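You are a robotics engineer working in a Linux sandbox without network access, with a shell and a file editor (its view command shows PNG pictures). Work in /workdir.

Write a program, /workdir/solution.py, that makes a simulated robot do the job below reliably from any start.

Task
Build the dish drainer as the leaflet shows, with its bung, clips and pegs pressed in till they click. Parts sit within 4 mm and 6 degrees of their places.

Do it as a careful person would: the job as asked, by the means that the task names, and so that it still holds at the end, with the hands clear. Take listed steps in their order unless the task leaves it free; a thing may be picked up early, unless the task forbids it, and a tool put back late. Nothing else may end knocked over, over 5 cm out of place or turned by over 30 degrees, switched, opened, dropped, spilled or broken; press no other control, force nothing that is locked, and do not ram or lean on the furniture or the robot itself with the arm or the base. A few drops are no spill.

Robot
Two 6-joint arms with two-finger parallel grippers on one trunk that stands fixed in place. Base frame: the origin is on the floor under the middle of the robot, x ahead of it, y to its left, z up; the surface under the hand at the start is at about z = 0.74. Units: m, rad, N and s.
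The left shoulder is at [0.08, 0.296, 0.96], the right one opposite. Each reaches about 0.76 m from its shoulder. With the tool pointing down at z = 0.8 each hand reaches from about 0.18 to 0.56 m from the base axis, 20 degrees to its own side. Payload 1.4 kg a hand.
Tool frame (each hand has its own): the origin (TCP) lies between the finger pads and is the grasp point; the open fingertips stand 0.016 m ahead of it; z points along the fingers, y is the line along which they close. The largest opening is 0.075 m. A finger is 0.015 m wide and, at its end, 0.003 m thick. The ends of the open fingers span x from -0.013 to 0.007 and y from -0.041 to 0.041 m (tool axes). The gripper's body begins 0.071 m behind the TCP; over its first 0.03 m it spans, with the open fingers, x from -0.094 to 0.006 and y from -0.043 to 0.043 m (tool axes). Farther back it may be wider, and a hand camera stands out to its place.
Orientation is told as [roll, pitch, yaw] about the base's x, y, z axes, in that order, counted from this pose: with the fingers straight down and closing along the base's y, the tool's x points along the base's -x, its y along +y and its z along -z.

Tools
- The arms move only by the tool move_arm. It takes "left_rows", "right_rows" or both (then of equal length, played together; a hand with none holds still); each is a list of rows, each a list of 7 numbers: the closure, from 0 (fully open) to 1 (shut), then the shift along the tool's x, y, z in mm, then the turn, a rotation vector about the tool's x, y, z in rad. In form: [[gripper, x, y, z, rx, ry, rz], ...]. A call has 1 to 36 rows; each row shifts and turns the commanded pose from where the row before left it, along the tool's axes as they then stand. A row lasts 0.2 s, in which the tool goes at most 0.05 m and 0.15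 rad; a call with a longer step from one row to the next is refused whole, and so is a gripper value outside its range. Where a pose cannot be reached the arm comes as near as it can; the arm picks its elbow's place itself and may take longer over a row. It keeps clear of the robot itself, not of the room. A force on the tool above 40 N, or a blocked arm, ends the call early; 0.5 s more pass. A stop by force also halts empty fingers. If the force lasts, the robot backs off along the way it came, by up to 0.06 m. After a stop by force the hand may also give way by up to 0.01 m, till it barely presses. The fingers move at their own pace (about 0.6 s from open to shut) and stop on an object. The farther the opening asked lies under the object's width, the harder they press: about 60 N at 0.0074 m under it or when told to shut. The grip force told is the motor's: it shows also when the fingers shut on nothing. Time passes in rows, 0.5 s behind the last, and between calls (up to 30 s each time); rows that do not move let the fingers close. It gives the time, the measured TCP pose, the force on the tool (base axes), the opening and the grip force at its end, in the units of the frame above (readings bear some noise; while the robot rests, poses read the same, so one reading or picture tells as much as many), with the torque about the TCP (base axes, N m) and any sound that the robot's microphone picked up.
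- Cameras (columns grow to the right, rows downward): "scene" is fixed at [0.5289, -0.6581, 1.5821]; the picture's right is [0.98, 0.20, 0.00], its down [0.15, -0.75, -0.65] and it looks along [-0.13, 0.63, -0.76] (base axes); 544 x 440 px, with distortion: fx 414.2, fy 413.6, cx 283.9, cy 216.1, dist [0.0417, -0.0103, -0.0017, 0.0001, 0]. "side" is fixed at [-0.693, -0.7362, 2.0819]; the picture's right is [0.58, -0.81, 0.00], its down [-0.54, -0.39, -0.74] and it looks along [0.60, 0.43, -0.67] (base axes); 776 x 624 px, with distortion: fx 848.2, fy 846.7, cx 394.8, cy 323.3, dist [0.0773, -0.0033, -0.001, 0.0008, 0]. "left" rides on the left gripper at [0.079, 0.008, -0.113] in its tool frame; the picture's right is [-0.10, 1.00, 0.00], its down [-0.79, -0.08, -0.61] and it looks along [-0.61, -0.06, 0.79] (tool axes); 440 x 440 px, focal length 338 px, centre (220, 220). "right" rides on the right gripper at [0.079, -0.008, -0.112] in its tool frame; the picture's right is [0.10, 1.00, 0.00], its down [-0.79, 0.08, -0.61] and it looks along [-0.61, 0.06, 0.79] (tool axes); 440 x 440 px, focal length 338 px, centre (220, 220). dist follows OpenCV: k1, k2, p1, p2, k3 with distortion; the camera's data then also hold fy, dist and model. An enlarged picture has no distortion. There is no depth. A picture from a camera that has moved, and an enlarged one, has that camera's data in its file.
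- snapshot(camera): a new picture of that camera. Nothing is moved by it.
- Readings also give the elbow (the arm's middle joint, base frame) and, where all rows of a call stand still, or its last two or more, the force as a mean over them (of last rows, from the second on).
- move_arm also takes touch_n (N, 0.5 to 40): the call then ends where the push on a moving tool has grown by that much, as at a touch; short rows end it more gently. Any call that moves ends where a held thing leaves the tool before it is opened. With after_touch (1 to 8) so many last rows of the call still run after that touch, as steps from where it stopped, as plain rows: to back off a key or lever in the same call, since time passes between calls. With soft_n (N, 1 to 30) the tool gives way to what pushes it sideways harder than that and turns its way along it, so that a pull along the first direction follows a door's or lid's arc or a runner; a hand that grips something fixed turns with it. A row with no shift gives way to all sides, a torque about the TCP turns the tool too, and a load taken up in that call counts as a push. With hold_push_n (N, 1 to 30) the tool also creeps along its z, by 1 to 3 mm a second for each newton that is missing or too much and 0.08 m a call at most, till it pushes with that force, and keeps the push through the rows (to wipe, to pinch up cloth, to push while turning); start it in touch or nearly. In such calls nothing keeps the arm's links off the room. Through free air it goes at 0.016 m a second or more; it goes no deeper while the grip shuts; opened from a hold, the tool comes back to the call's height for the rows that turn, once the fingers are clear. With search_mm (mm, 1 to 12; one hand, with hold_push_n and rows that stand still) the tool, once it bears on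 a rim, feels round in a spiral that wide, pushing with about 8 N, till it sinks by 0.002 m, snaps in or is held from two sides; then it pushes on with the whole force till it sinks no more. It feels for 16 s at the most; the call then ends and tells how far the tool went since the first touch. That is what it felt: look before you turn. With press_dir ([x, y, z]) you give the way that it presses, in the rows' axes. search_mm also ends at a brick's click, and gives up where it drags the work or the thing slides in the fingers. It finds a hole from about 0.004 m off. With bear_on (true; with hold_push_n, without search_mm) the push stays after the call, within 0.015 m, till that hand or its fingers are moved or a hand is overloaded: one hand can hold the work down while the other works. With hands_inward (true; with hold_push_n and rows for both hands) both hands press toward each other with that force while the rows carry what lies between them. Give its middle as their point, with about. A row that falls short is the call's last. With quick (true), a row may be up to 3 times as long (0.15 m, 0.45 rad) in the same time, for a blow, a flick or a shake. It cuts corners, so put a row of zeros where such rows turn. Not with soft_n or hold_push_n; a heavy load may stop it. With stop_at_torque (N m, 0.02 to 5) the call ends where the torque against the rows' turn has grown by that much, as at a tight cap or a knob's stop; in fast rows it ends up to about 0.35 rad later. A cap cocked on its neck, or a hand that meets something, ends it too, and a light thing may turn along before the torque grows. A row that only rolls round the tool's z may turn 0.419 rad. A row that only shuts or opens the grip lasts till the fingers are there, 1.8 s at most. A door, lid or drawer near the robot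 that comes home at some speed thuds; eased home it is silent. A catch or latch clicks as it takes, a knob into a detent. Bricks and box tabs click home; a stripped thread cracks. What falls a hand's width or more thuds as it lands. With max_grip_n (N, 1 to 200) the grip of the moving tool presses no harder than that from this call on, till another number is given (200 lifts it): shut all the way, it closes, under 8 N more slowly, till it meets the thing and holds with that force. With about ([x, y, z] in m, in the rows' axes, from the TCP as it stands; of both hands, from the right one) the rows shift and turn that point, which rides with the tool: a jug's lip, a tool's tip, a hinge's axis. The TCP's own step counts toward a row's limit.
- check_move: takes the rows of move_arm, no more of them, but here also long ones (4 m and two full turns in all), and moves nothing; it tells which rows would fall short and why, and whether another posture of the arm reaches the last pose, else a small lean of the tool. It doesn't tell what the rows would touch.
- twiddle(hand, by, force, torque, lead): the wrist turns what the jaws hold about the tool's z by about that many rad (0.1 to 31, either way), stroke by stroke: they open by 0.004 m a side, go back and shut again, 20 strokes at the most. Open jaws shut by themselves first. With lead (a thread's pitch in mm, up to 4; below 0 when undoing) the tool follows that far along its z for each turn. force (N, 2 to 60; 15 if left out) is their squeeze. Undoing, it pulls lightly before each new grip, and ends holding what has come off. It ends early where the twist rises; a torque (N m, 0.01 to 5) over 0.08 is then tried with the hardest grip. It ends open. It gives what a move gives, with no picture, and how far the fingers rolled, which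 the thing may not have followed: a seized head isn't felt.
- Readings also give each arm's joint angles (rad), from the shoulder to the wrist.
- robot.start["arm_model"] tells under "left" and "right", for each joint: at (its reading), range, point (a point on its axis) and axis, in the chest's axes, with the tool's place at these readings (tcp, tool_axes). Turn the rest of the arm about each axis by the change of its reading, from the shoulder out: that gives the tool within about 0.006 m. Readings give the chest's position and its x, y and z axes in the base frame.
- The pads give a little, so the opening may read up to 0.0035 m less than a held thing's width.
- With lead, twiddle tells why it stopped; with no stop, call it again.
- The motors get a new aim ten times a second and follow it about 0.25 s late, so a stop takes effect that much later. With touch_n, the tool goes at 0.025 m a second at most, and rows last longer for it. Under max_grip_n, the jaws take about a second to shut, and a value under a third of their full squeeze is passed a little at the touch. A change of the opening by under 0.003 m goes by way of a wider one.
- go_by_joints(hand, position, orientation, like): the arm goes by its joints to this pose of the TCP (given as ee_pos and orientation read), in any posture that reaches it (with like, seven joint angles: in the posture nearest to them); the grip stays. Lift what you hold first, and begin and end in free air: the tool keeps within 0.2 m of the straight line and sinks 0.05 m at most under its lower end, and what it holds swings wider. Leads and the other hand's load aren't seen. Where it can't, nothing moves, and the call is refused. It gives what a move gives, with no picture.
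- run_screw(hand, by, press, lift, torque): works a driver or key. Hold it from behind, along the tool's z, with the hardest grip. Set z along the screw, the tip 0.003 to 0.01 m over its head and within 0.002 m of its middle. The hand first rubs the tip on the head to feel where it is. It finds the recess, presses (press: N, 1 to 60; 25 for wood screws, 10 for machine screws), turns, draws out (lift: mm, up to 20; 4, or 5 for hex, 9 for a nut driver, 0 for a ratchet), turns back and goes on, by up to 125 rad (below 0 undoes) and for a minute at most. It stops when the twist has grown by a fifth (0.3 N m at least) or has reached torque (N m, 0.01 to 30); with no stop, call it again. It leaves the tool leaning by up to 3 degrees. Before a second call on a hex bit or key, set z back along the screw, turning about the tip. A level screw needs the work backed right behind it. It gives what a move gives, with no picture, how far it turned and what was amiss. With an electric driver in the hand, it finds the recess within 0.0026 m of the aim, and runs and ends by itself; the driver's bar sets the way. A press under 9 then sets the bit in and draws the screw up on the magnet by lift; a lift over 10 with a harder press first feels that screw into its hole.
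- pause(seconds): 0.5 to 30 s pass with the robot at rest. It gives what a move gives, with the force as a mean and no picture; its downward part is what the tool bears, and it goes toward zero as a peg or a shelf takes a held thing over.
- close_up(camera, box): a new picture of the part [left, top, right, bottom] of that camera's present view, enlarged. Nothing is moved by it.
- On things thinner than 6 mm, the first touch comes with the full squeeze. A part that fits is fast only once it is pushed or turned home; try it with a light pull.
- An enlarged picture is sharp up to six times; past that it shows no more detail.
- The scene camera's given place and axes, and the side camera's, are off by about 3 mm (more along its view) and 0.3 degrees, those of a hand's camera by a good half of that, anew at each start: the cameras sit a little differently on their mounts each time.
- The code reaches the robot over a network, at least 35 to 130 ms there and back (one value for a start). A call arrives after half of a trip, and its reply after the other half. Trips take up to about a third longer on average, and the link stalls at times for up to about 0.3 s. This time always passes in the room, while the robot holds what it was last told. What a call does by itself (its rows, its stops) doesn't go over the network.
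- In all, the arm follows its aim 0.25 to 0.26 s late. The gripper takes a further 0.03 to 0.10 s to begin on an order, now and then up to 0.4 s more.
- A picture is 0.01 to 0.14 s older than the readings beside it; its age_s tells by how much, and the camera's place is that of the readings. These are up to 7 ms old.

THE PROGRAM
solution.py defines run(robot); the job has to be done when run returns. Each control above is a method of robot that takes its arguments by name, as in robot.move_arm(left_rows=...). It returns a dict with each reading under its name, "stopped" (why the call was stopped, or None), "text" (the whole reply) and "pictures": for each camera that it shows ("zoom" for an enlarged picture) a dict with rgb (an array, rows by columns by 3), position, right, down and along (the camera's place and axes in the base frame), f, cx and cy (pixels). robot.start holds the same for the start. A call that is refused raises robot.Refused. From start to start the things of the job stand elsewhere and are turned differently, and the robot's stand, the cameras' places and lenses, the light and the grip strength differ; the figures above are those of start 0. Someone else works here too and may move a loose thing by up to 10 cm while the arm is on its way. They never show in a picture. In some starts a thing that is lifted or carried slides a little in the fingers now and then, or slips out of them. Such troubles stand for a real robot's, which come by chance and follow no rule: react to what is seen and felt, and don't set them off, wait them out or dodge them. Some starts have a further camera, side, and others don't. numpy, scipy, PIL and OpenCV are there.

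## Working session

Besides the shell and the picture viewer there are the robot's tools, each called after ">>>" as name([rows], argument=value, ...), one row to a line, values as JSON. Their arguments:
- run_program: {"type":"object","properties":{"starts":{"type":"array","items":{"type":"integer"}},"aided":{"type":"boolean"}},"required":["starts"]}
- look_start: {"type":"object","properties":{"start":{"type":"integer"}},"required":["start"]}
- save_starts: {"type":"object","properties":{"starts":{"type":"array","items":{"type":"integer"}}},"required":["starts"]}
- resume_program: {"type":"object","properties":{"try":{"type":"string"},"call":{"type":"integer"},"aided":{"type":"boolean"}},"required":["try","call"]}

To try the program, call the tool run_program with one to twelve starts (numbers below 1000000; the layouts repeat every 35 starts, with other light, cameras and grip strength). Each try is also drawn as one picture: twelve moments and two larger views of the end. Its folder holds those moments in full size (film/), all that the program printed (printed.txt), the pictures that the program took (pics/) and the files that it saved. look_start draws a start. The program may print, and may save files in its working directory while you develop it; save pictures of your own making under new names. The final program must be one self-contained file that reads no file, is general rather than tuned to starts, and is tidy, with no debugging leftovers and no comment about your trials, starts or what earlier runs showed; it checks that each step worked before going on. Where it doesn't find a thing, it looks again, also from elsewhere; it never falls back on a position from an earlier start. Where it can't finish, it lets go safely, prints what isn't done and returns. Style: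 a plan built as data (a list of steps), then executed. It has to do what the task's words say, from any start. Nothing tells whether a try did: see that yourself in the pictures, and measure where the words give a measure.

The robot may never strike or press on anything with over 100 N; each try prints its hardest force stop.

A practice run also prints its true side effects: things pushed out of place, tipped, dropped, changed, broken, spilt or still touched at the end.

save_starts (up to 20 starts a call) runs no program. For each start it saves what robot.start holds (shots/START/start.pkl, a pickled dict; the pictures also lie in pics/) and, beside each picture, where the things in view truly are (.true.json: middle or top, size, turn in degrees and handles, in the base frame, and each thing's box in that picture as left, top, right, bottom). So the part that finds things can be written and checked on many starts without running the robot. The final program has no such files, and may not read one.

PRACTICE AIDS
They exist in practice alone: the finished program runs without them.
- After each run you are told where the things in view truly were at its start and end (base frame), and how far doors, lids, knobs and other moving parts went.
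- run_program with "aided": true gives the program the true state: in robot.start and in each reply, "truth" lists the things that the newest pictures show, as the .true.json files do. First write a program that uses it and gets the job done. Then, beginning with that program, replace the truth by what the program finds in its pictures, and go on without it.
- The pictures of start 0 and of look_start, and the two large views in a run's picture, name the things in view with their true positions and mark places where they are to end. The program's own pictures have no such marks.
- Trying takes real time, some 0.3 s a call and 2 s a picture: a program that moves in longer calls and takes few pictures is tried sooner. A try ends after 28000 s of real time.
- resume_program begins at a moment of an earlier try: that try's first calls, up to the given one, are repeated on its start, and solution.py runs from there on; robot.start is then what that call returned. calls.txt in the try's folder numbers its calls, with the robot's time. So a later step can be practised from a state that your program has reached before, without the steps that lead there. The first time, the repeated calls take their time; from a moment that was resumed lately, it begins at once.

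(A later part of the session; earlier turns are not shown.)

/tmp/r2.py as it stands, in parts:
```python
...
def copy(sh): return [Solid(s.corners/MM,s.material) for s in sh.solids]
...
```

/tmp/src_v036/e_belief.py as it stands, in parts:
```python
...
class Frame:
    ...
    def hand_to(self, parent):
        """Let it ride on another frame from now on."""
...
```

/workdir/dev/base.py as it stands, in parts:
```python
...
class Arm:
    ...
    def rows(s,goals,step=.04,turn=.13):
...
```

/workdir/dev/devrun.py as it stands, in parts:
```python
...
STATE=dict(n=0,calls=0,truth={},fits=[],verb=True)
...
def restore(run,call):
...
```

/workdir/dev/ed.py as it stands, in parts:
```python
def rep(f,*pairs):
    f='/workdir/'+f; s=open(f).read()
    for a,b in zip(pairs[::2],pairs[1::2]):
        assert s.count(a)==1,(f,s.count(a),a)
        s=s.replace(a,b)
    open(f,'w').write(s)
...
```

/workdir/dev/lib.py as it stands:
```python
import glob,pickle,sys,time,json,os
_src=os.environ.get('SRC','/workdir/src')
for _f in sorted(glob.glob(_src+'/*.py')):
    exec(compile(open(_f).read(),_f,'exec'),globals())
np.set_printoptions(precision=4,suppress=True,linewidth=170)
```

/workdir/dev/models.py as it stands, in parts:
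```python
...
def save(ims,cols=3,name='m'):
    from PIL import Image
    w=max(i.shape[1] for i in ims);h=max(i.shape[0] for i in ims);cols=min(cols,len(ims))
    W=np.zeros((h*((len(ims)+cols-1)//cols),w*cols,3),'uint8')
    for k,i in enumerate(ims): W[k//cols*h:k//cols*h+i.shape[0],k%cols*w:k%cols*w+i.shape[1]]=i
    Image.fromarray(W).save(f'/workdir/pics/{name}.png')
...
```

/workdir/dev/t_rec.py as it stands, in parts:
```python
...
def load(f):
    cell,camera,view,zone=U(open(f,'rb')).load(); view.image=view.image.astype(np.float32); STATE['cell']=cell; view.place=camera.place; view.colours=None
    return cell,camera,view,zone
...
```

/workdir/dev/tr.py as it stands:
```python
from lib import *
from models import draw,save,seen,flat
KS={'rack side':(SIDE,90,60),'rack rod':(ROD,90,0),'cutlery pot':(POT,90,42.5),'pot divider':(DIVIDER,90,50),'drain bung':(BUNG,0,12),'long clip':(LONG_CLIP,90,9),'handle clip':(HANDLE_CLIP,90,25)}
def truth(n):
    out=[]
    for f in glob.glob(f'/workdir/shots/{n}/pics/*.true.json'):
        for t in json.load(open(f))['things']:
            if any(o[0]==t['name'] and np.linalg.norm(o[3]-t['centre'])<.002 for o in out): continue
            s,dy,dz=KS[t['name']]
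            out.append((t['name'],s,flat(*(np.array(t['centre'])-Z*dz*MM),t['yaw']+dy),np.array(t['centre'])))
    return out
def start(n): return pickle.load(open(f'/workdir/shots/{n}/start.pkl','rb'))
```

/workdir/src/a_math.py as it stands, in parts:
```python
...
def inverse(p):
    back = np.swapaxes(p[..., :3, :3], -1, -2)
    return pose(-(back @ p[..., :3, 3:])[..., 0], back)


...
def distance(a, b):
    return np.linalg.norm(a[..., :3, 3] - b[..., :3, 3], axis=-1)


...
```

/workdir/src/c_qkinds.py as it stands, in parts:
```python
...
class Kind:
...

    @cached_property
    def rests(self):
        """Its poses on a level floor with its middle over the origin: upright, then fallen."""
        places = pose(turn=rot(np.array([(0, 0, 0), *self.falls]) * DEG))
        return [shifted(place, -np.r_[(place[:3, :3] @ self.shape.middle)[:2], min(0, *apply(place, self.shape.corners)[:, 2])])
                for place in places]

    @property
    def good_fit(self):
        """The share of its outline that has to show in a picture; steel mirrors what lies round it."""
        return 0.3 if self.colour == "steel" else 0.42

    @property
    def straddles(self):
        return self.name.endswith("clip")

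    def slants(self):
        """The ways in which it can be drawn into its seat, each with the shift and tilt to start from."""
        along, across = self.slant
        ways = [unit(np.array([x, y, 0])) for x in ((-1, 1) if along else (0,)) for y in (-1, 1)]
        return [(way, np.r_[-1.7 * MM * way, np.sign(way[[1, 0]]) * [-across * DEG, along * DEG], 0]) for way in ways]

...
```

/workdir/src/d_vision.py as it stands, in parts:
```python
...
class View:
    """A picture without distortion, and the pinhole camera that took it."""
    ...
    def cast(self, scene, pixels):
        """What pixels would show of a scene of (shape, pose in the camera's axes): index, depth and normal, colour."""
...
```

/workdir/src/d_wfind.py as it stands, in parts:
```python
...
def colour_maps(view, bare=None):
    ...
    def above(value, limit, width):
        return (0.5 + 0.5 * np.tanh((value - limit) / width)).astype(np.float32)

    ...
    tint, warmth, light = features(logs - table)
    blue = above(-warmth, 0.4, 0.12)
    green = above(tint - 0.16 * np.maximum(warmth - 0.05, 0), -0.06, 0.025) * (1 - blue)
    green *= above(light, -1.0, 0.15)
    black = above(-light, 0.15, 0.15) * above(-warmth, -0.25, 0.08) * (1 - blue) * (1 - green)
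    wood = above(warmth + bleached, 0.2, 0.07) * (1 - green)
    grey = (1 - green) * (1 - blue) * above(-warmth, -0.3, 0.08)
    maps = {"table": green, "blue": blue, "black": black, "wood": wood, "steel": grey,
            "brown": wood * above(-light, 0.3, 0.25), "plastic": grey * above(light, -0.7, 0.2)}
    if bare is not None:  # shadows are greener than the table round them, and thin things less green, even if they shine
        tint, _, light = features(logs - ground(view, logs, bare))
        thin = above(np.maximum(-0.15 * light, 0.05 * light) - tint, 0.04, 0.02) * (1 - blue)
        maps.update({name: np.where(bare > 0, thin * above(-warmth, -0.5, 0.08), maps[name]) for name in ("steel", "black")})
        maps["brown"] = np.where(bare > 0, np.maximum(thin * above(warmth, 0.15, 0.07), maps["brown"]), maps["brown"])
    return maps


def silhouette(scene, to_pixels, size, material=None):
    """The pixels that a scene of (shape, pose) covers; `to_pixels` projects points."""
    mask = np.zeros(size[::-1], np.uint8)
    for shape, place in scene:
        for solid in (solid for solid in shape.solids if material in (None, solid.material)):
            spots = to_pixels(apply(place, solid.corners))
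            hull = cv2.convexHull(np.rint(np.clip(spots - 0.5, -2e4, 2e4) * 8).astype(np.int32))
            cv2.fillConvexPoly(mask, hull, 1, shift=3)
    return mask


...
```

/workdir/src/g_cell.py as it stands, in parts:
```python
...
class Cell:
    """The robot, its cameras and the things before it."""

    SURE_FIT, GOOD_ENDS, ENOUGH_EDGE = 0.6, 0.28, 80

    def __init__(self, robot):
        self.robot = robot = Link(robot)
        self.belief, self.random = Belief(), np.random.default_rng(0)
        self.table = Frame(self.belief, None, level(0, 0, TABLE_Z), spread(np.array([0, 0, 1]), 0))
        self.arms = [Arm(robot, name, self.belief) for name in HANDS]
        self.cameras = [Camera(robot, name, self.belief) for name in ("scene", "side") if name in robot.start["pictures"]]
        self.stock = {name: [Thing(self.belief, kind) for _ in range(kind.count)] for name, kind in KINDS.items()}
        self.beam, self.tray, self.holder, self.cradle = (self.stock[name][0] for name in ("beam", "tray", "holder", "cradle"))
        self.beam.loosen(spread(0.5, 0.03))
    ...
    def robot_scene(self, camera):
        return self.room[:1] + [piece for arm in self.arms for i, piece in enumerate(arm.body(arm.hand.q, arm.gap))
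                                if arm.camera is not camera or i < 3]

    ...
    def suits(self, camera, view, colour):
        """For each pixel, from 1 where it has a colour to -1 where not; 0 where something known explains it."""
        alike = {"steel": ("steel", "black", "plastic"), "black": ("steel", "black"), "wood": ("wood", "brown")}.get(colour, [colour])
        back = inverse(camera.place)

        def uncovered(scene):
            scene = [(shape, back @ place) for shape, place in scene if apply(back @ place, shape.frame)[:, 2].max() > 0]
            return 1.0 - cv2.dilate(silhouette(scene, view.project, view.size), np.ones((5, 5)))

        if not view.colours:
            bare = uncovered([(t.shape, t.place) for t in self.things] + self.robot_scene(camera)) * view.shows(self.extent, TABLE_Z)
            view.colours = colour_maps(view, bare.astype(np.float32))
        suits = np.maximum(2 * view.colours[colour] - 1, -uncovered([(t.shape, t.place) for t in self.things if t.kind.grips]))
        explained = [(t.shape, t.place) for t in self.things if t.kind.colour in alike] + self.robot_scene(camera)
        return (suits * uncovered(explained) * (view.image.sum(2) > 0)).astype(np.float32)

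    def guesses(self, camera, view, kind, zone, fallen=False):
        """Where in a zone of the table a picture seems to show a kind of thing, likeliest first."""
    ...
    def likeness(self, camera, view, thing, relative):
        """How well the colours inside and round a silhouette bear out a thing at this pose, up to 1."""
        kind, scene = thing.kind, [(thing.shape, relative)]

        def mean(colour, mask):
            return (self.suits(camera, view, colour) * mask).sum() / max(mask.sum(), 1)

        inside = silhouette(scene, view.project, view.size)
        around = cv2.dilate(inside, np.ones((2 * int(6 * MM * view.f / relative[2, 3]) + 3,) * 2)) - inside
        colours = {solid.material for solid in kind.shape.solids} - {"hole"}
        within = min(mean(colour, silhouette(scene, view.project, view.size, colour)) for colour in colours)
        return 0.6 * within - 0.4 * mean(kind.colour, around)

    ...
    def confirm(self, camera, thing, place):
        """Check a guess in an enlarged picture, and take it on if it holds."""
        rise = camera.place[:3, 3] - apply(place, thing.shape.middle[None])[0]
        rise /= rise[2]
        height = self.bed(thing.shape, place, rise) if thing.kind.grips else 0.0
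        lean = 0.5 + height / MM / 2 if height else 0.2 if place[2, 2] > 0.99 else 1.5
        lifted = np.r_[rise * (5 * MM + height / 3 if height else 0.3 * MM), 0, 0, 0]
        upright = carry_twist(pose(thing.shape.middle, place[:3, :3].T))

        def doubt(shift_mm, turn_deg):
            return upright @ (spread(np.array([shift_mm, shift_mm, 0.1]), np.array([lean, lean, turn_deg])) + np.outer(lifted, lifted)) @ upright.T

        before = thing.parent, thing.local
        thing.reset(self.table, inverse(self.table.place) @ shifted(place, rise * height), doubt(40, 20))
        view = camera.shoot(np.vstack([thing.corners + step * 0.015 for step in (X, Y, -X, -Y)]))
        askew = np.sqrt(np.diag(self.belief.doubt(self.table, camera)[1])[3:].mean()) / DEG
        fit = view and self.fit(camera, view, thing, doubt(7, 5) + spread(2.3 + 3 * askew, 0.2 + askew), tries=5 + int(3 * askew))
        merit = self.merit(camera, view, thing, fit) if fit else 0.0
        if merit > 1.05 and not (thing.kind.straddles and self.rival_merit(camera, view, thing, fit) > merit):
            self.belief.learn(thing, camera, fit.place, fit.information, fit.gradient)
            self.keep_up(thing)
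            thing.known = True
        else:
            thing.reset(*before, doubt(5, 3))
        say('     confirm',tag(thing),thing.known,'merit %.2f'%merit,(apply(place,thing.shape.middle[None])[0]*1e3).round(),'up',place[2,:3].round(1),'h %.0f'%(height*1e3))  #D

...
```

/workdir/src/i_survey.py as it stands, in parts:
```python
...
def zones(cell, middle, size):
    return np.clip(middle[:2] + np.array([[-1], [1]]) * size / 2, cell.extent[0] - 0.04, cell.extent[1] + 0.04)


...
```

View /workdir/pics/m.png

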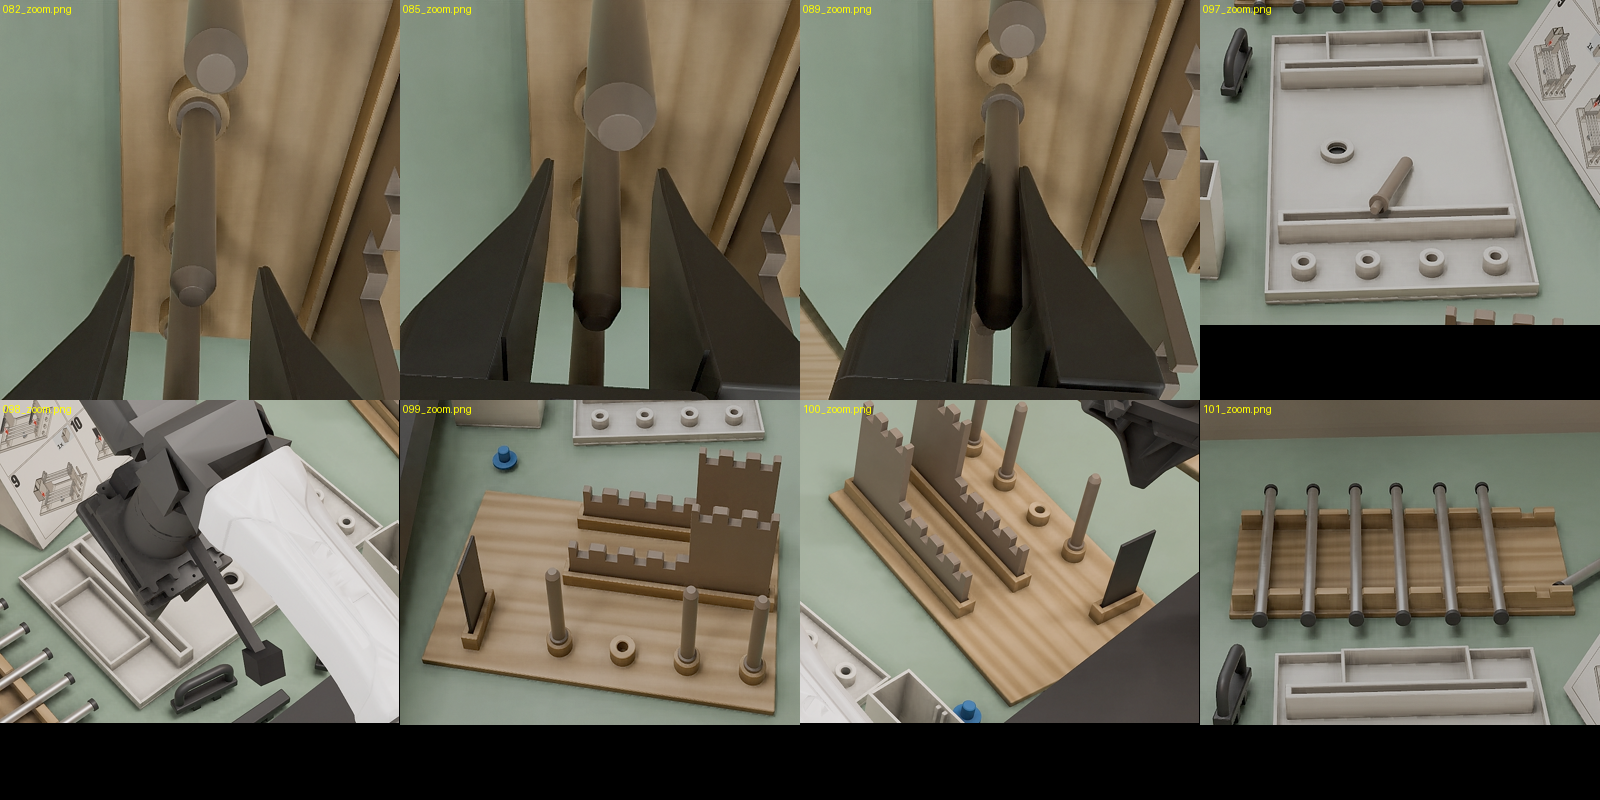

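```bash
cd /workdir; cat dev/t_rec.py dev/collect.py; sed -n 1,110p src/d_vision.py
```

```text
"""t_rec.py [kinds] : recall of guesses on the collected views"""
from devrun import *
from tr import KS
from models import flat
from multiprocessing import Pool
M={'rack side':'side','rack rod':'rod','cutlery pot':'pot','pot divider':'divider','drain bung':'bung','long clip':'long clip','handle clip':'handle clip'}
def truths_(d): 
    out=[]
    for t in pickle.load(open(d+'/truth.pkl','rb')):
        if t['name'] in M: s,dy,dz=KS[t['name']]; out.append((M[t['name']],flat(*(np.array(t['centre'])-Z*dz*MM),t['yaw']+dy)))
    return [(a,shifted(p,X*.017*d.endswith('52'))) for a,p in out]
def load(f):
    cell,camera,view,zone=U(open(f,'rb')).load(); view.image=view.image.astype(np.float32); STATE['cell']=cell; view.place=camera.place; view.colours=None
    return cell,camera,view,zone
def seen(cell,camera,view,zone,T,k,p):
    sh=KINDS[k].shape; back=inverse(camera.place); pts=apply(back@p,sh.skin[::7]); px=view.project(pts)
    oth=cell.backdrop(camera,None)[:]; oth=[o for o in oth if o[0] is not TABLE]+[(KINDS[a].shape,back@b) for a,b in T if b is not p and a in('pot','handle clip')]
    dep=view.cast(oth,px)[1]
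    return (view.holds(px,3)&(dep>pts[:,2]-.004)&(pts[:,2]>0)).mean()*((p[:2,3]>zone[0])&(p[:2,3]<zone[1])).all()
def one(f):
    STATE['log']=open('/dev/null','w'); T=truths_(os.path.dirname(f)); cell,camera,view,zone=load(f); rows=[]
    for k in KK:
        kind=KINDS[k]; mine=[p for a,p in T if a==k and not any(t.known and distance(t.place,p)<.015 for t in cell.stock[k])]
        if not cell.missing(kind): continue
        t0=time.time(); gs=cell.guesses(camera,view,kind,zone); dt=time.time()-t0
        hit=lambda g,p: distance(g,p)<(.03 if k=='rod' else .016) and angle(g@kind.twins,p).min()<14*DEG
        for p in mine:
            v=seen(cell,camera,view,zone,T,k,p); r=[i for i,(s,g) in enumerate(gs) if hit(g,p)]
            if v>.6: rows.append((f[-22:],camera.name,k,v,r[0] if r else 99,gs[r[0]][0] if r else 0,p[:2,3].round(2)))
        rows.append((f[-22:],camera.name,k,-1,sum(not any(hit(g,p) for p in mine) for s,g in gs[:len(cell.missing(kind))+3]),dt,0))
    return rows
if __name__=='__main__':
    KK=[k.replace('_',' ') for k in sys.argv[1].split(',')]; fs=sorted(glob.glob('/workdir/runs/037_*/d??.pkl'))[::int(sys.argv[2]) if len(sys.argv)>2 else 1]
    R=sum(Pool(2).map(one,fs,4),[]); pickle.dump(R,open('/tmp/rec.pkl','wb'))
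    for k in KK:
        for cam in (('scene',),('side',),('left','right')):
            r=[x for x in R if x[2]==k and x[1] in cam and x[3]>0]; e=[x for x in R if x[2]==k and x[1] in cam and x[3]<0]
            print('%-12s %-6s n %3d recall %.2f med %.2f false/view %.2f t %.2f'%(k,cam[0],len(r),np.mean([x[4]<5 for x in r]),np.median([x[5] for x in r]),np.mean([x[4] for x in e]),np.mean([x[5] for x in e])))
import sys; sys.path.insert(0,'/workdir/dev')
from devrun import *
def body(cell):
    T={}
    def note():
        t=STATE['truth']; t=t.get('things',[]) if isinstance(t,dict) else t
        for x in t: T[x['name'],tuple(np.round(x['centre'],2))]=x
    STATE['truth']=cell.robot.start.get('truth'); note()
    keep=G['search_all']
    def first(cell,names,*a):
        if 'bung' not in names: return keep(cell,names,*a)
        G['search_all']=keep
        for c in cell.cameras: check_stock(cell,c,KINDS.values())
        k=[0]
        def find(self,camera,kinds,zone):
            corners = np.array([(x, y, self.table.place[2, 3] + z) for x in zone[:, 0] for y in zone[:, 1] for z in (0, 0.08)])
            view=camera.shoot(corners); note()
            if view:
                view.image=view.image.astype('uint8'); k[0]+=1; P(open('d%02d.pkl'%k[0],'wb')).dump((cell,camera,view,zone))
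        _f=Cell.find; Cell.find=find
        keep(cell,names,*a); Cell.find=_f
    G['search_all']=first
    survey(cell); pickle.dump(list(T.values()),open('truth.pkl','wb'))
run=wrap(body)

# ---------------------------------------------------------------- seeing known shapes in a picture

class View:
    """A picture without distortion, and the pinhole camera that took it."""

    def __init__(self, image, f, centre, place):
        self.image, self.f, self.centre, self.place = image, f, np.array(centre, float), place
        self.size, self.colours = np.array(image.shape[1::-1]), None

    @classmethod
    def of(cls, picture):
        image, f, centre = picture["rgb"].astype(np.float32), picture["f"], (picture["cx"], picture["cy"])
        if "dist" in picture:
            lens = np.array([[f, 0, centre[0] - 0.5], [0, picture.get("fy", f), centre[1] - 0.5], [0, 0, 1]])
            plain = lens.copy()
            plain[1, 1] = f
            image = cv2.undistort(image, lens, np.array(picture["dist"], float), None, plain)
        axes = rot(rotvec(np.c_[picture["right"], picture["down"], picture["along"]]))
        return cls(image, f, centre, pose(picture["position"], axes))

    def shrunk(self, times):
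        if times == 1:
            return self
        width, height = self.size // times
        image = cv2.resize(self.image[:height * times, :width * times], (width, height), interpolation=cv2.INTER_AREA)
        return View(image, self.f / times, self.centre / times, self.place)

    def project(self, points):
        """Pixels of points given in the camera's axes."""
        return points[..., :2] / np.maximum(points[..., 2:], 1e-3) * self.f + self.centre

    def rays(self, pixels):
        return np.c_[(pixels - self.centre) / self.f, np.ones(len(pixels))]

    def holds(self, pixels, margin=0):
        return ((pixels > margin) & (pixels < self.size - margin)).all(-1)

    def shows(self, zone, height):
        """Which pixels look at a level rectangle, given by two corners."""
        rays = self.rays(np.indices(self.size).T.reshape(-1, 2)) @ self.place[:3, :3].T
        spots = self.place[:2, 3] + rays[:, :2] * (self.place[2, 3] - height) / np.maximum(-rays[:, 2:], 1e-3)
        return ((spots > zone[0]) & (spots < zone[1])).all(1).reshape(self.size[::-1])

    def cast(self, scene, pixels):
        """What pixels would show of a scene of (shape, pose in the camera's axes): index, depth and normal, colour."""
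        rays = self.rays(pixels)
        index, depth = np.full(len(rays), -1), np.full(len(rays), 9.0)
        normal, colour = np.zeros((len(rays), 3)), np.full((len(rays), 3), 80.0)

        def covered(corners, among):
            if corners[:, 2].min() < 0.005:
                return among[:len(among) * (corners[:, 2].max() > 0)]
            spots, mine = self.project(corners), pixels[among]
            return among[((mine >= spots.min(0) - 0.01) & (mine <= spots.max(0) + 0.01)).all(1)]

        for number, (shape, place) in enumerate(scene):
            near = covered(apply(place, shape.frame), np.arange(len(rays)))
            for solid in shape.solids if len(near) else ():
                mine = covered(apply(place, solid.corners), near)
                if not len(mine):
                    continue
                normals = solid.planes[:, :3] @ place[:3, :3].T
                slope = rays[mine] @ normals.T
                meet = (normals @ place[:3, 3] - solid.planes[:, 3]) / np.where(slope == 0, 1e-12, slope)
                entries = np.where(slope < 0, meet, -np.inf)
                enter, leave = entries.max(1), np.where(slope >= 0, meet, np.inf).min(1)
                hit = (enter < leave) & (enter > 0) & (enter < depth[mine])
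                mine = mine[hit]
                index[mine], depth[mine], colour[mine] = number, enter[hit], solid.colour
                normal[mine] = normals[entries[hit].argmax(1)]
        return index, depth, normal, colour

    def sample(self, pixels):
        spots = (pixels - 0.5).astype(np.float32)
        return cv2.remap(self.image, spots[..., 0], spots[..., 1], cv2.INTER_LINEAR, borderMode=cv2.BORDER_REPLICATE)


class Outline:
    """Points along the visible edges of a scene's first shape, and the contrast to be expected across each."""

    def __init__(self, view, scene, most=500):
        shape, place = scene[0]
        corners = apply(place, shape.corners)
        a, b = corners[shape.ends[:, 0]], corners[shape.ends[:, 1]]
        facing = (shape.faces @ place[:3, :3].T * a[:, None]).sum(2) < 0
        drawn = np.flatnonzero(((facing[:, 0] != facing[:, 1]) | (facing.all(1) & shape.sharp))
                               & (np.minimum(a[:, 2], b[:, 2]) > 0.02))
        lengths = np.linalg.norm(view.project(a[drawn]) - view.project(b[drawn]), axis=1)
        marks = np.r_[0, np.cumsum(lengths)]
        along = np.interp(np.arange(0.5, marks[-1], max(1.5, marks[-1] / 30000)), marks, np.arange(len(marks)))
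        edge, share = drawn[along.astype(int)], (along % 1)[:, None]
        points = a[edge] + share * (b - a)[edge]
        keep = np.flatnonzero(view.holds(view.project(points), 3))
        keep = keep[::max(1, len(keep) // (2 * most))]
        edge, share, points = edge[keep], share[keep], points[keep]
        pixels = view.project(points)
        across = unit(view.project(points + 1e-4 * unit(b - a)[edge]) - pixels)[:, ::-1] * [1, -1]

        probes = pixels + np.array([0, -1.2, 1.2, -4, 4])[:, None, None] * across
        index, depth, normal, colour = (v.reshape(5, len(pixels), *v.shape[1:])
                                        for v in view.cast(scene, probes.reshape(-1, 2)))
        nearer = points[:, 2] - depth
        hidden = (nearer[0] > 0.6 * MM) | ((index[1:] != 0) & (nearer[1:] > 4 * MM)).any(0)
        off_plane = ((view.rays(probes[1]) * depth[1, :, None] - view.rays(probes[2]) * depth[2, :, None])
                     * normal[1]).sum(1)
        alike = (colour[1] == colour[2]).all(1)
        smooth = alike & ((normal[1] * normal[2]).sum(1) > 0.8) & (abs(off_plane) < 1.5 * MM)
        shade = 0.62 + 0.38 * np.clip(normal @ view.place[2, :3], -0.3, 1)
        shade *= np.where(nearer < -3 * MM, 0.88, 1)
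```

```bash
cd /workdir; cat > dev/t_col.py <<'E'
"""colour features of materials, from the collected views"""
from t_rec import *
def feats(view):
    logs=np.log(cv2.GaussianBlur(view.image,(0,0),.9)+8)
    f=lambda c:np.stack([c[...,1]-(c[...,0]+c[...,2])/2,c[...,0]-c[...,2],c.mean(-1)],-1)
    t=f(logs); g=(t[...,0]>.07)&(abs(t[...,1]-.1)<.22)&(t[...,2]>3.8)
    return f(logs-np.median(logs[g],0)) if g.mean()>.02 else None
def one(f):
    STATE['log']=open('/dev/null','w'); cell,camera,view,zone=load(f); F=feats(view)
    if F is None: return []
    back=inverse(camera.place); px=np.indices(view.size//3).T.reshape(-1,2)*3+1.5
    things=[t for t in cell.things]; scene=[(t.shape,back@t.place) for t in things]+[(s,back@p) for s,p in cell.robot_scene(camera)]
    idx=view.cast(scene,px)[0].reshape((view.size//3)[::-1]); out=[]
    for i,t in enumerate(things):
        if t.kind.name in('peg','side','holder','cradle','tray'):
            m=cv2.erode((idx==i).astype('uint8'),np.ones((3,3)))>0; v=F[1::3,1::3][:m.shape[0],:m.shape[1]][m]
            if len(v)>6: out.append((t.kind.name,camera.name,v[np.random.default_rng(0).choice(len(v),30)]))
    return out
if __name__=='__main__':
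    R=sum(Pool(2).map(one,sorted(glob.glob('/workdir/runs/037_*/d??.pkl'))[::2],4),[])
    from PIL import Image,ImageDraw
    M=Image.new('RGB',(1400,700),'white'); d=ImageDraw.Draw(M)
    C=dict(peg='red',side='magenta',holder='orange',cradle='orange',tray='blue')
    for k in ('holder','cradle','tray','side','peg'):
        V=np.vstack([v for a,c,v in R if a==k]); print(k,len(V),np.percentile(V,[5,25,50,75,95],axis=0).round(2).T.tolist())
        for t,w,l in V[::2]:
            d.point((150+w*600,350-l*200),fill=C[k]); d.point((850+w*600,200-t*1800),fill=C[k])
    for w in np.arange(0,.9,.1): d.text((150+w*600,680),'%.1f'%w,fill='black'); d.text((850+w*600,680),'%.1f'%w,fill='black')
    for l in np.arange(-1.5,1.1,.5): d.text((5,350-l*200),'%.1f'%l,fill='black')
    for t in np.arange(-.25,.1,.05): d.text((720,200-t*1800),'%.2f'%t,fill='black')
    M.save('/workdir/pics/m.png')
E
cd dev; time python t_col.py
```

```text
holder 2250 [[-0.11, -0.08, -0.07, -0.05, -0.0], [0.12, 0.34, 0.47, 0.58, 0.85], [-0.75, -0.35, -0.1, 0.07, 0.34]]
cradle 2010 [[-0.11, -0.08, -0.07, -0.05, 0.0], [0.24, 0.43, 0.53, 0.62, 0.78], [-0.94, -0.56, -0.27, -0.06, 0.16]]
tray 2820 [[-0.14, -0.13, -0.11, -0.1, -0.08], [-0.07, -0.03, 0.01, 0.05, 0.17], [-0.27, 0.16, 0.34, 0.48, 0.7]]
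side 3750 [[-0.13, -0.1, -0.08, -0.05, -0.03], [0.18, 0.3, 0.42, 0.58, 0.7], [-1.04, -0.75, -0.57, -0.29, 0.04]]
peg 3810 [[-0.12, -0.1, -0.08, -0.05, -0.02], [0.22, 0.34, 0.43, 0.52, 0.61], [-1.01, -0.76, -0.61, -0.38, -0.09]]
real	0m10.320s
user	0m17.781s
sys	0m1.731s
```

View /workdir/pics/m.png

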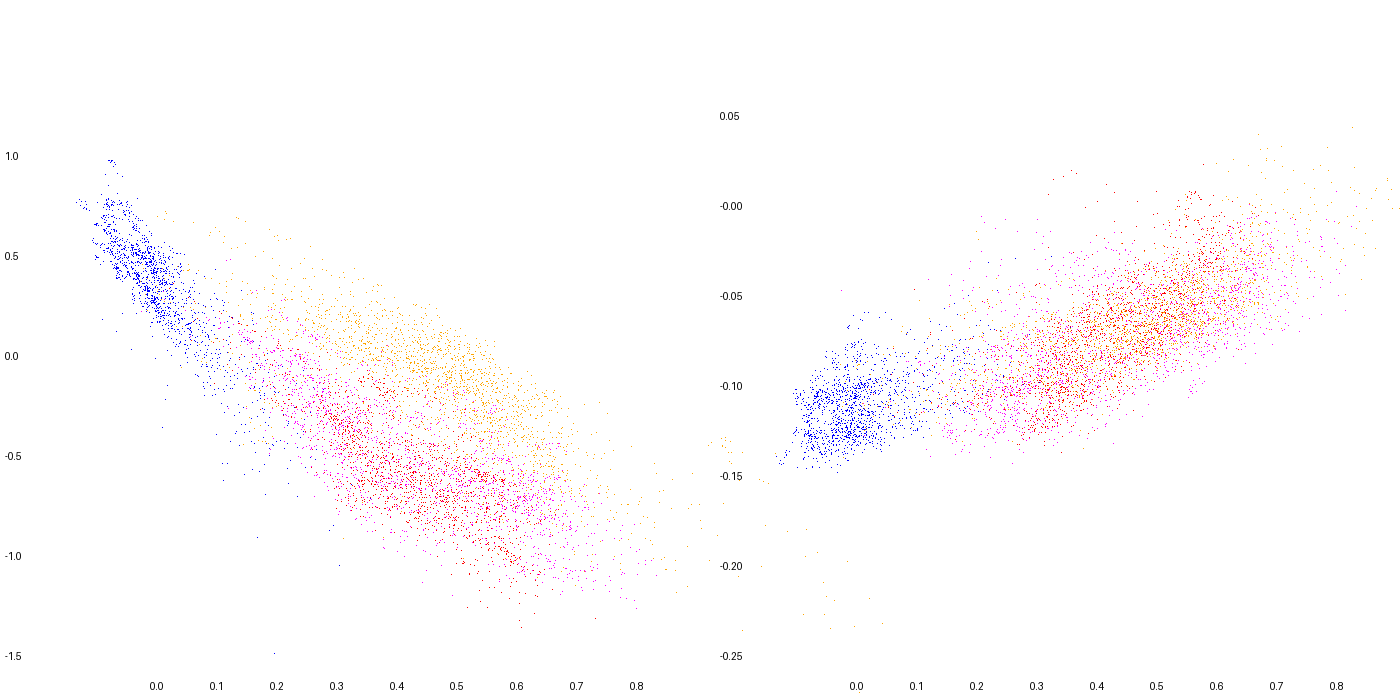

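```bash
cd /workdir; cat dev/ed.py; python - <<'E'
import sys; sys.path.insert(0,'dev')
from ed import *
import inspect; print(inspect.signature(rep))
E
python - <<'E'
p='/workdir/src/d_wfind.py'; s=open(p).read()
s=s.replace('''"brown": wood * above(-light, 0.3, 0.25), "plastic"''','''"brown": (1 - green) * above(warmth, 0.14, 0.05) * above(-light - 1.45 * warmth, -0.42, 0.13),
            "plastic"''')
open(p,'w').write(s)
E
cat > dev/t_fall.py <<'E'
"""t_fall.py RUN call part picnames: guesses on saved pictures"""
from devrun import *
import json
STATE['log']=sys.stdout
cell=restore(sys.argv[1],int(sys.argv[2])); kind=KINDS[sys.argv[3]]; d='/workdir/runs/'+sys.argv[1]+'/pics/'
for a in cell.arms:
    if a.held: a.held.hand_to(cell.table); a.held.known=False; t=a.held; a.held=None
zone=zones(cell,t.middle,np.array([.42,.42])); rows=[]
for n in sys.argv[4:]:
    f=glob.glob(d+n+'*.png')[0]; j=json.load(open(f[:-4]+'.json')); j['rgb']=np.array(Image.open(f).convert('RGB')); v=View.of(j)
    cam=min(cell.cameras,key=lambda c:distance(c.place,v.place)); v.place=cam.place
    gs=cell.guesses(cam,v,kind,zone,True); s=cell.suits(cam,v,kind.colour); im=v.image.astype('uint8').copy()
    for i,(sc,p) in enumerate(gs[:4]):
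        m=silhouette([(kind.shape,inverse(cam.place)@p)],v.project,v.size); cv2.drawContours(im,cv2.findContours(m,0,1)[0],-1,[(255,0,0),(0,0,255),(255,255,0),(0,255,255)][i],1); print(n,'%.2f'%sc,(p[:3,3]*1e3).round(),p[2,:3].round(1))
    rows.append(np.vstack([cv2.resize(x,(544,440)) for x in (im,np.repeat(((s+1)*127).astype('uint8')[...,None],3,2))]))
Image.fromarray(np.hstack(rows)).save('/tmp/fall_%s.png'%sys.argv[1])
E
cd dev; python t_fall.py 038_start25 77 peg 097_; ls ../runs/038_start57/pics | grep png | grep "^0[89]" | tr '\n' ' ';  ls ../runs/038_start52/pics | grep png | grep "^1[123][0-9]_" | tr '\n' ' '
```

```text
def rep(f,*pairs):
    f='/workdir/'+f; s=open(f).read()
    for a,b in zip(pairs[::2],pairs[1::2]):
        assert s.count(a)==1,(f,s.count(a),a)
        s=s.replace(a,b)
    open(f,'w').write(s)
def between(f,a,b,new):
    f='/workdir/'+f; s=open(f).read(); i=s.index(a); j=s.index(b,i+1) if b else len(s)
    open(f,'w').write(s[:i]+new+s[j:])
(f, *pairs)
097_ 0.59 [416. -22. 748.] [-1.  0. -0.]
097_ 0.58 [504. -22. 748.] [-1.  0. -0.]
097_ 0.58 [313. -19. 748.] [-1.  0. -0.]
097_ 0.57 [403. -19. 748.] [-1.  0. -0.]
085_zoom.png 086_zoom.png 087_zoom.png 088_zoom.png 089_zoom.png 090_zoom.png 091_zoom.png 092_zoom.png 093_zoom.png 094_zoom.png 095_zoom.png 096_zoom.png 097_zoom.png 099_zoom.png 111_zoom.png 114_zoom.png 118_zoom.png 126_zoom.png 127_zoom.png 128_zoom.png 129_zoom.png 130_zoom.png 131_zoom.png 132_zoom.png 133_zoom.png 134_zoom.png 135_zoom.png 136_zoom.png 137_zoom.png 138_zoom.png 139_zoom.png 
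```

```bash
cd /workdir/dev; python t_fall.py 038_start57 67 peg 085_;  python t_fall.py 038_start52 101 peg 128_; python - <<'E'
from PIL import Image; import numpy as np
Image.fromarray(np.hstack([np.array(Image.open('/tmp/fall_038_start%d.png'%s)) for s in (25,57,52)])).save('/workdir/pics/m.png')
E
```

```text
085_ 0.49 [ 574. -210.  748.] [-1.  0. -0.]
085_ 0.58 [ 605. -116.  740.] [0. 0. 1.]
085_ 0.49 [ 605. -104.  748.] [-1.  0. -0.]
128_ 0.48 [ 315. -263.  748.] [-1.  0. -0.]
128_ 0.46 [ 259. -352.  748.] [-1.  0. -0.]
128_ 0.40 [ 246. -350.  740.] [0. 0. 1.]
128_ 0.40 [ 290. -343.  748.] [-1.  0. -0.]
```

View /workdir/pics/m.png

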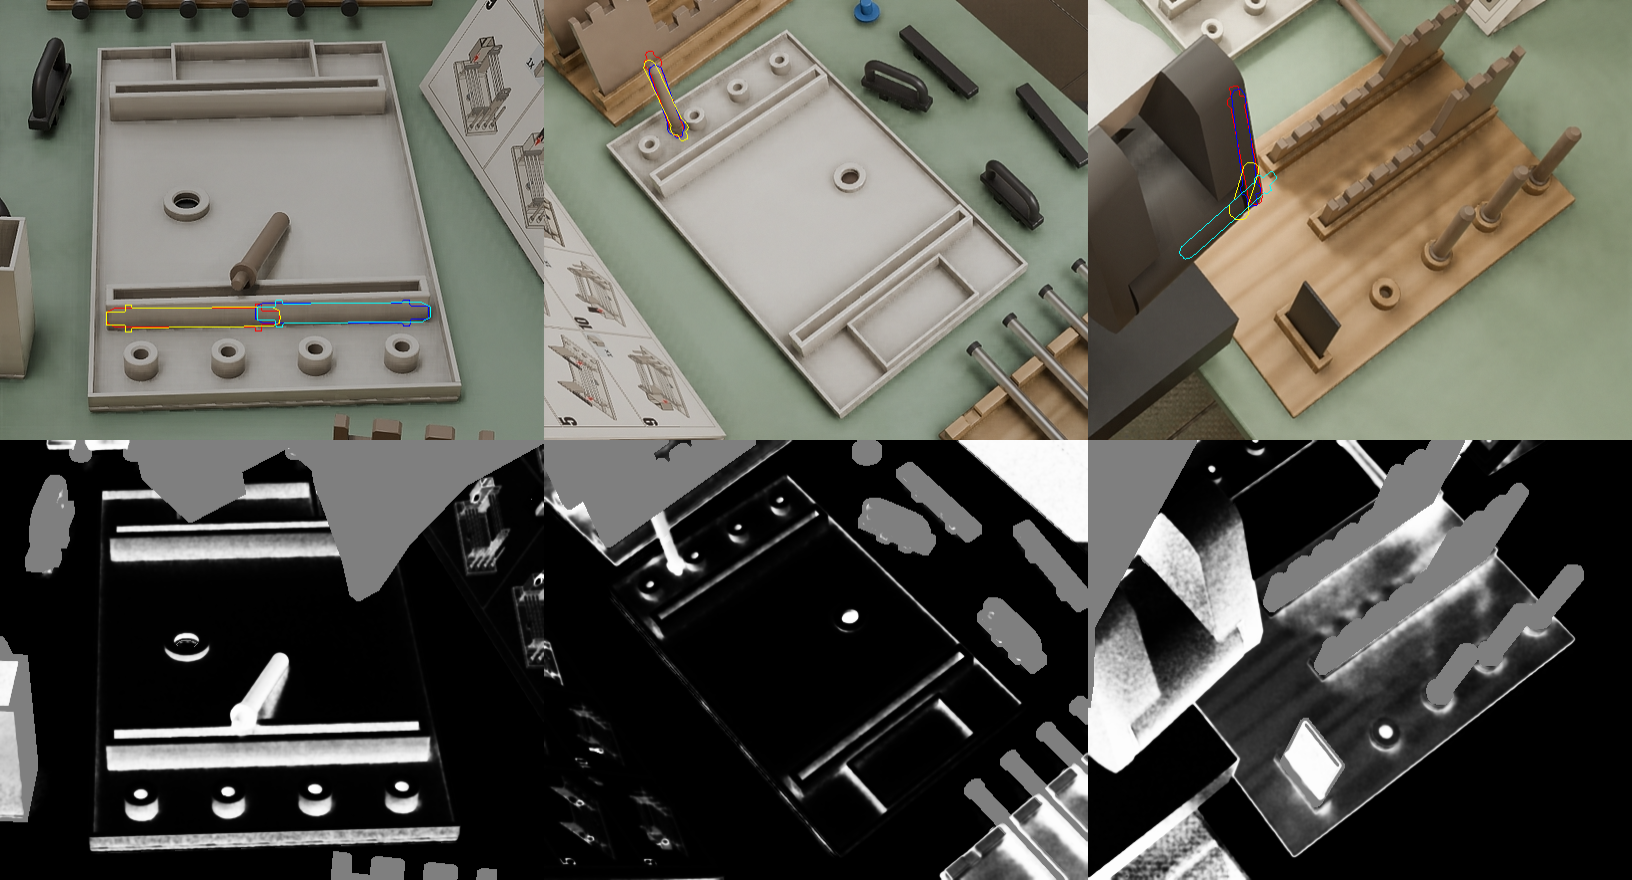

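```bash
cd /workdir; sed -n 1,104p src/b_geom.py
```

```text
# ---------------------------------------------------------------- shapes

COLOURS = {
    "table": (105, 128, 98), "plastic": (190, 180, 168), "hole": (75, 70, 65), "brown": (112, 88, 68),
    "wood": (165, 120, 75), "black": (42, 39, 38), "steel": (125, 120, 114), "blue": (25, 75, 135),
    "robot": (38, 35, 33), "paper": (200, 192, 182),
}


def boxed(points, low, high):
    """The indices of the points that lie in a box."""
    x, y, z = points.T
    return np.flatnonzero((x > low[0]) & (x < high[0]) & (y > low[1]) & (y < high[1]) & (z > low[2]) & (z < high[2]))


class Solid:
    """A convex piece, from its corners in mm."""

    def __init__(self, corners, colour):
        self.corners = np.array(corners, float) * MM
        self.material, self.colour = colour, np.array(COLOURS[colour], float)
        hull = ConvexHull(self.corners)
        self.triangles = hull.simplices
        self.planes = hull.equations[np.unique(hull.equations.round(5) + 0.0, axis=0, return_index=True)[1]]
        self.low, self.high = self.corners.min(0), self.corners.max(0)
        normals = hull.equations[:, :3]
        self.edges = [(np.delete(hull.simplices[i], k), normals[i], normals[j])
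                      for i, row in enumerate(hull.neighbors) for k, j in enumerate(row)
                      if i < j and normals[i] @ normals[j] < 0.9999]


class Shape:
    """A rigid thing made of convex pieces."""

    def __init__(self, solids, grain=3):
        self.solids, self.grain = solids, grain * MM
        self.corners = np.vstack([s.corners for s in solids])
        firsts = np.cumsum([0] + [len(s.corners) for s in solids])
        self.ends = np.array([e[0] + first for s, first in zip(solids, firsts) for e in s.edges])
        self.faces = np.array([e[1:] for s in solids for e in s.edges])
        self.sharp = (self.faces[:, 0] * self.faces[:, 1]).sum(1) < 0.8
        self.low, self.high = self.corners.min(0), self.corners.max(0)
        self.middle = (self.low + self.high) / 2
        self.frame = np.array(list(itertools.product(*zip(self.low, self.high))))

    @cached_property
    def skin(self):
        """Points all over its faces, about a grain apart."""
        step = self.grain
        points = []
        for a, b, c in np.vstack([s.corners[s.triangles] for s in self.solids]):
            a, b, c = np.roll([a, b, c], -np.linalg.norm([b - c, c - a, a - b], axis=1).argmin(), 0)
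            down, over = (np.linspace(0, 1, int(np.linalg.norm(v) / step * 1.5) + 2) for v in (b - a, c - b))
            points.append((a + down[:, None, None] * (b - a + over[:, None] * (c - b))).reshape(-1, 3))
        points = np.vstack([self.corners] + points)
        cells = np.floor((points - self.low) / step).astype(int) @ [1, 1 << 12, 1 << 24]
        return points[np.unique(cells, return_index=True)[1]]

    def distance(self, points, within):
        """How far points (in its own axes) are from it, a little underrated and capped."""
        out = np.full(len(points), within)
        near = boxed(points, self.low - within, self.high + within)
        for s in self.solids if len(near) else ():
            inside = near[boxed(points[near], s.low - within, s.high + within)]
            gaps = (s.planes[:, :3] @ points[inside].T + s.planes[:, 3:]).max(0)
            out[inside] = np.minimum(out[inside], gaps)
        return out


def box(xs, ys, zs, colour):
    return Solid(list(itertools.product(xs, ys, zs)), colour)


def about(middle, size):
    return middle - size / 2, middle + size / 2


def turned(profile, colour, centre=(0, 0, 0), axis=Z, sides=24):
    """A convex body of revolution from (place along the axis, diameter) pairs."""
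    u = unit(np.cross(axis, X if abs(axis[0]) < 0.9 else Y))
    angles = np.arange(sides)[:, None] * 2 * np.pi / sides
    ring = np.cos(angles) * u + np.sin(angles) * np.cross(axis, u)
    return Solid(np.vstack([centre + axis * h + (ring * d / 2 if d else 0) for h, d in profile]), colour)


def bar(a, b, radius, colour):
    """A blunt rod round the stretch from a to b."""
    length = np.linalg.norm(b - a)
    profile = [(-radius, radius), (-radius / 2, 2 * radius), (length + radius / 2, 2 * radius), (length + radius, radius)]
    return turned(profile, colour, a, unit(b - a), sides=8)


def walls(middle, inner, thick, zs, colour):
    """Four walls round a rectangular opening."""
    (x0, x1), (y0, y1) = about(middle[0], inner[0]), about(middle[1], inner[1])
    return [box((x0 - thick, x1 + thick), ys, zs, colour) for ys in ((y0 - thick, y0), (y1, y1 + thick))] + \
           [box(xs, (y0, y1), zs, colour) for xs in ((x0 - thick, x0), (x1, x1 + thick))]


def socket(x, y, zs, outer, inner, colour):
    return [turned([(zs[0], outer), (zs[1], outer)], colour, (x, y, 0)),
            turned([(zs[0], 0), (zs[1] + 0.02, inner)], "hole", (x, y, 0))]
```

```bash
cd /workdir; python - <<'E'
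import sys; sys.path.insert(0,'dev')
from ed import *
rep('src/d_wfind.py','''def silhouette(scene, to_pixels, size, material=None):
    """The pixels that a scene of (shape, pose) covers; `to_pixels` projects points."""''','''def silhouette(scene, to_pixels, size, counts=None):
    """The pixels that a scene of (shape, pose) covers, or those of its pieces that count; `to_pixels` projects points."""''',
'''        for solid in (solid for solid in shape.solids if material in (None, solid.material)):''','''        for solid in filter(counts, shape.solids):''')
rep('src/g_cell.py','''        alike = {"steel": ("steel", "black", "plastic"), "black": ("steel", "black"), "wood": ("wood", "brown")}.get(colour, [colour])
''','''        alike = self.ALIKE.get(colour, ()) + (colour,)
''','''        def uncovered(scene):''','''        def uncovered(scene, counts=None):''',
'''silhouette(scene, view.project, view.size), np.ones((5, 5)))''','''silhouette(scene, view.project, view.size, counts), np.ones((5, 5)))''',
'''        explained = [(t.shape''','''        if colour == "brown":  # the fixtures' walls look brown in the shade
            walled = [(t.shape, t.place) for t in self.things if not t.kind.grips]
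            suits = np.minimum(suits, uncovered(walled, lambda solid: solid.high[2] > BOARD * MM))
        explained = [(t.shape''',
'''silhouette(scene, view.project, view.size, colour)) for colour''','''silhouette(scene, view.project, view.size, lambda solid: solid.material == colour))
                     for colour''',
'''    SURE_FIT, GOOD_ENDS, ENOUGH_EDGE = 0.6, 0.28, 80
''','''    SURE_FIT, GOOD_ENDS, ENOUGH_EDGE = 0.6, 0.28, 80
    ALIKE = {"steel": ("black", "plastic"), "black": ("steel",), "wood": ("brown",), "brown": ("black", "steel")}
''','''        if merit > 1.05 and not''','''        if merit > thing.kind.good_merit and not''')
rep('src/c_qkinds.py','''    @property
    def straddles(self):''','''    @property
    def good_merit(self):
        """How well a picture has to bear out a find; any two straight edges do for a peg or the divider."""
        return 1.05 if self.stands else 1.33

    @property
    def straddles(self):''')
E
cd dev; python t_fall.py 038_start25 77 peg 097_; python t_fall.py 038_start57 67 peg 085_;  python t_fall.py 038_start52 101 peg 128_; python - <<'E'
from PIL import Image; import numpy as np
Image.fromarray(np.hstack([np.array(Image.open('/tmp/fall_038_start%d.png'%s)) for s in (25,57,52)])).save('/workdir/pics/m.png')
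E
python t_rec.py side,peg 3 2>&1 | tail -6
```

```text
097_ 0.31 [260. -68. 748.] [-1.  0. -0.]
097_ 0.45 [391.   3. 748.] [-1.  0. -0.]
097_ 0.43 [426.  69. 748.] [-1.  0. -0.]
097_ 0.33 [445. 104. 748.] [-1.  0. -0.]
085_ 0.41 [ 574. -210.  748.] [-1.  0. -0.]
085_ 0.48 [ 605. -116.  740.] [0. 0. 1.]
085_ 0.39 [ 605. -104.  748.] [-1.  0. -0.]
128_ 0.47 [ 315. -263.  748.] [-1.  0. -0.]
128_ 0.47 [ 259. -352.  748.] [-1.  0. -0.]
128_ 0.40 [ 290. -343.  748.] [-1.  0. -0.]
128_ 0.39 [ 245. -351.  740.] [0. 0. 1.]
side         scene  n   0 recall nan med nan false/view nan t nan
side         side   n   0 recall nan med nan false/view nan t nan
side         left   n   0 recall nan med nan false/view nan t nan
peg          scene  n   0 recall nan med nan false/view nan t nan
peg          side   n   0 recall nan med nan false/view nan t nan
peg          left   n   0 recall nan med nan false/view nan t nan
```

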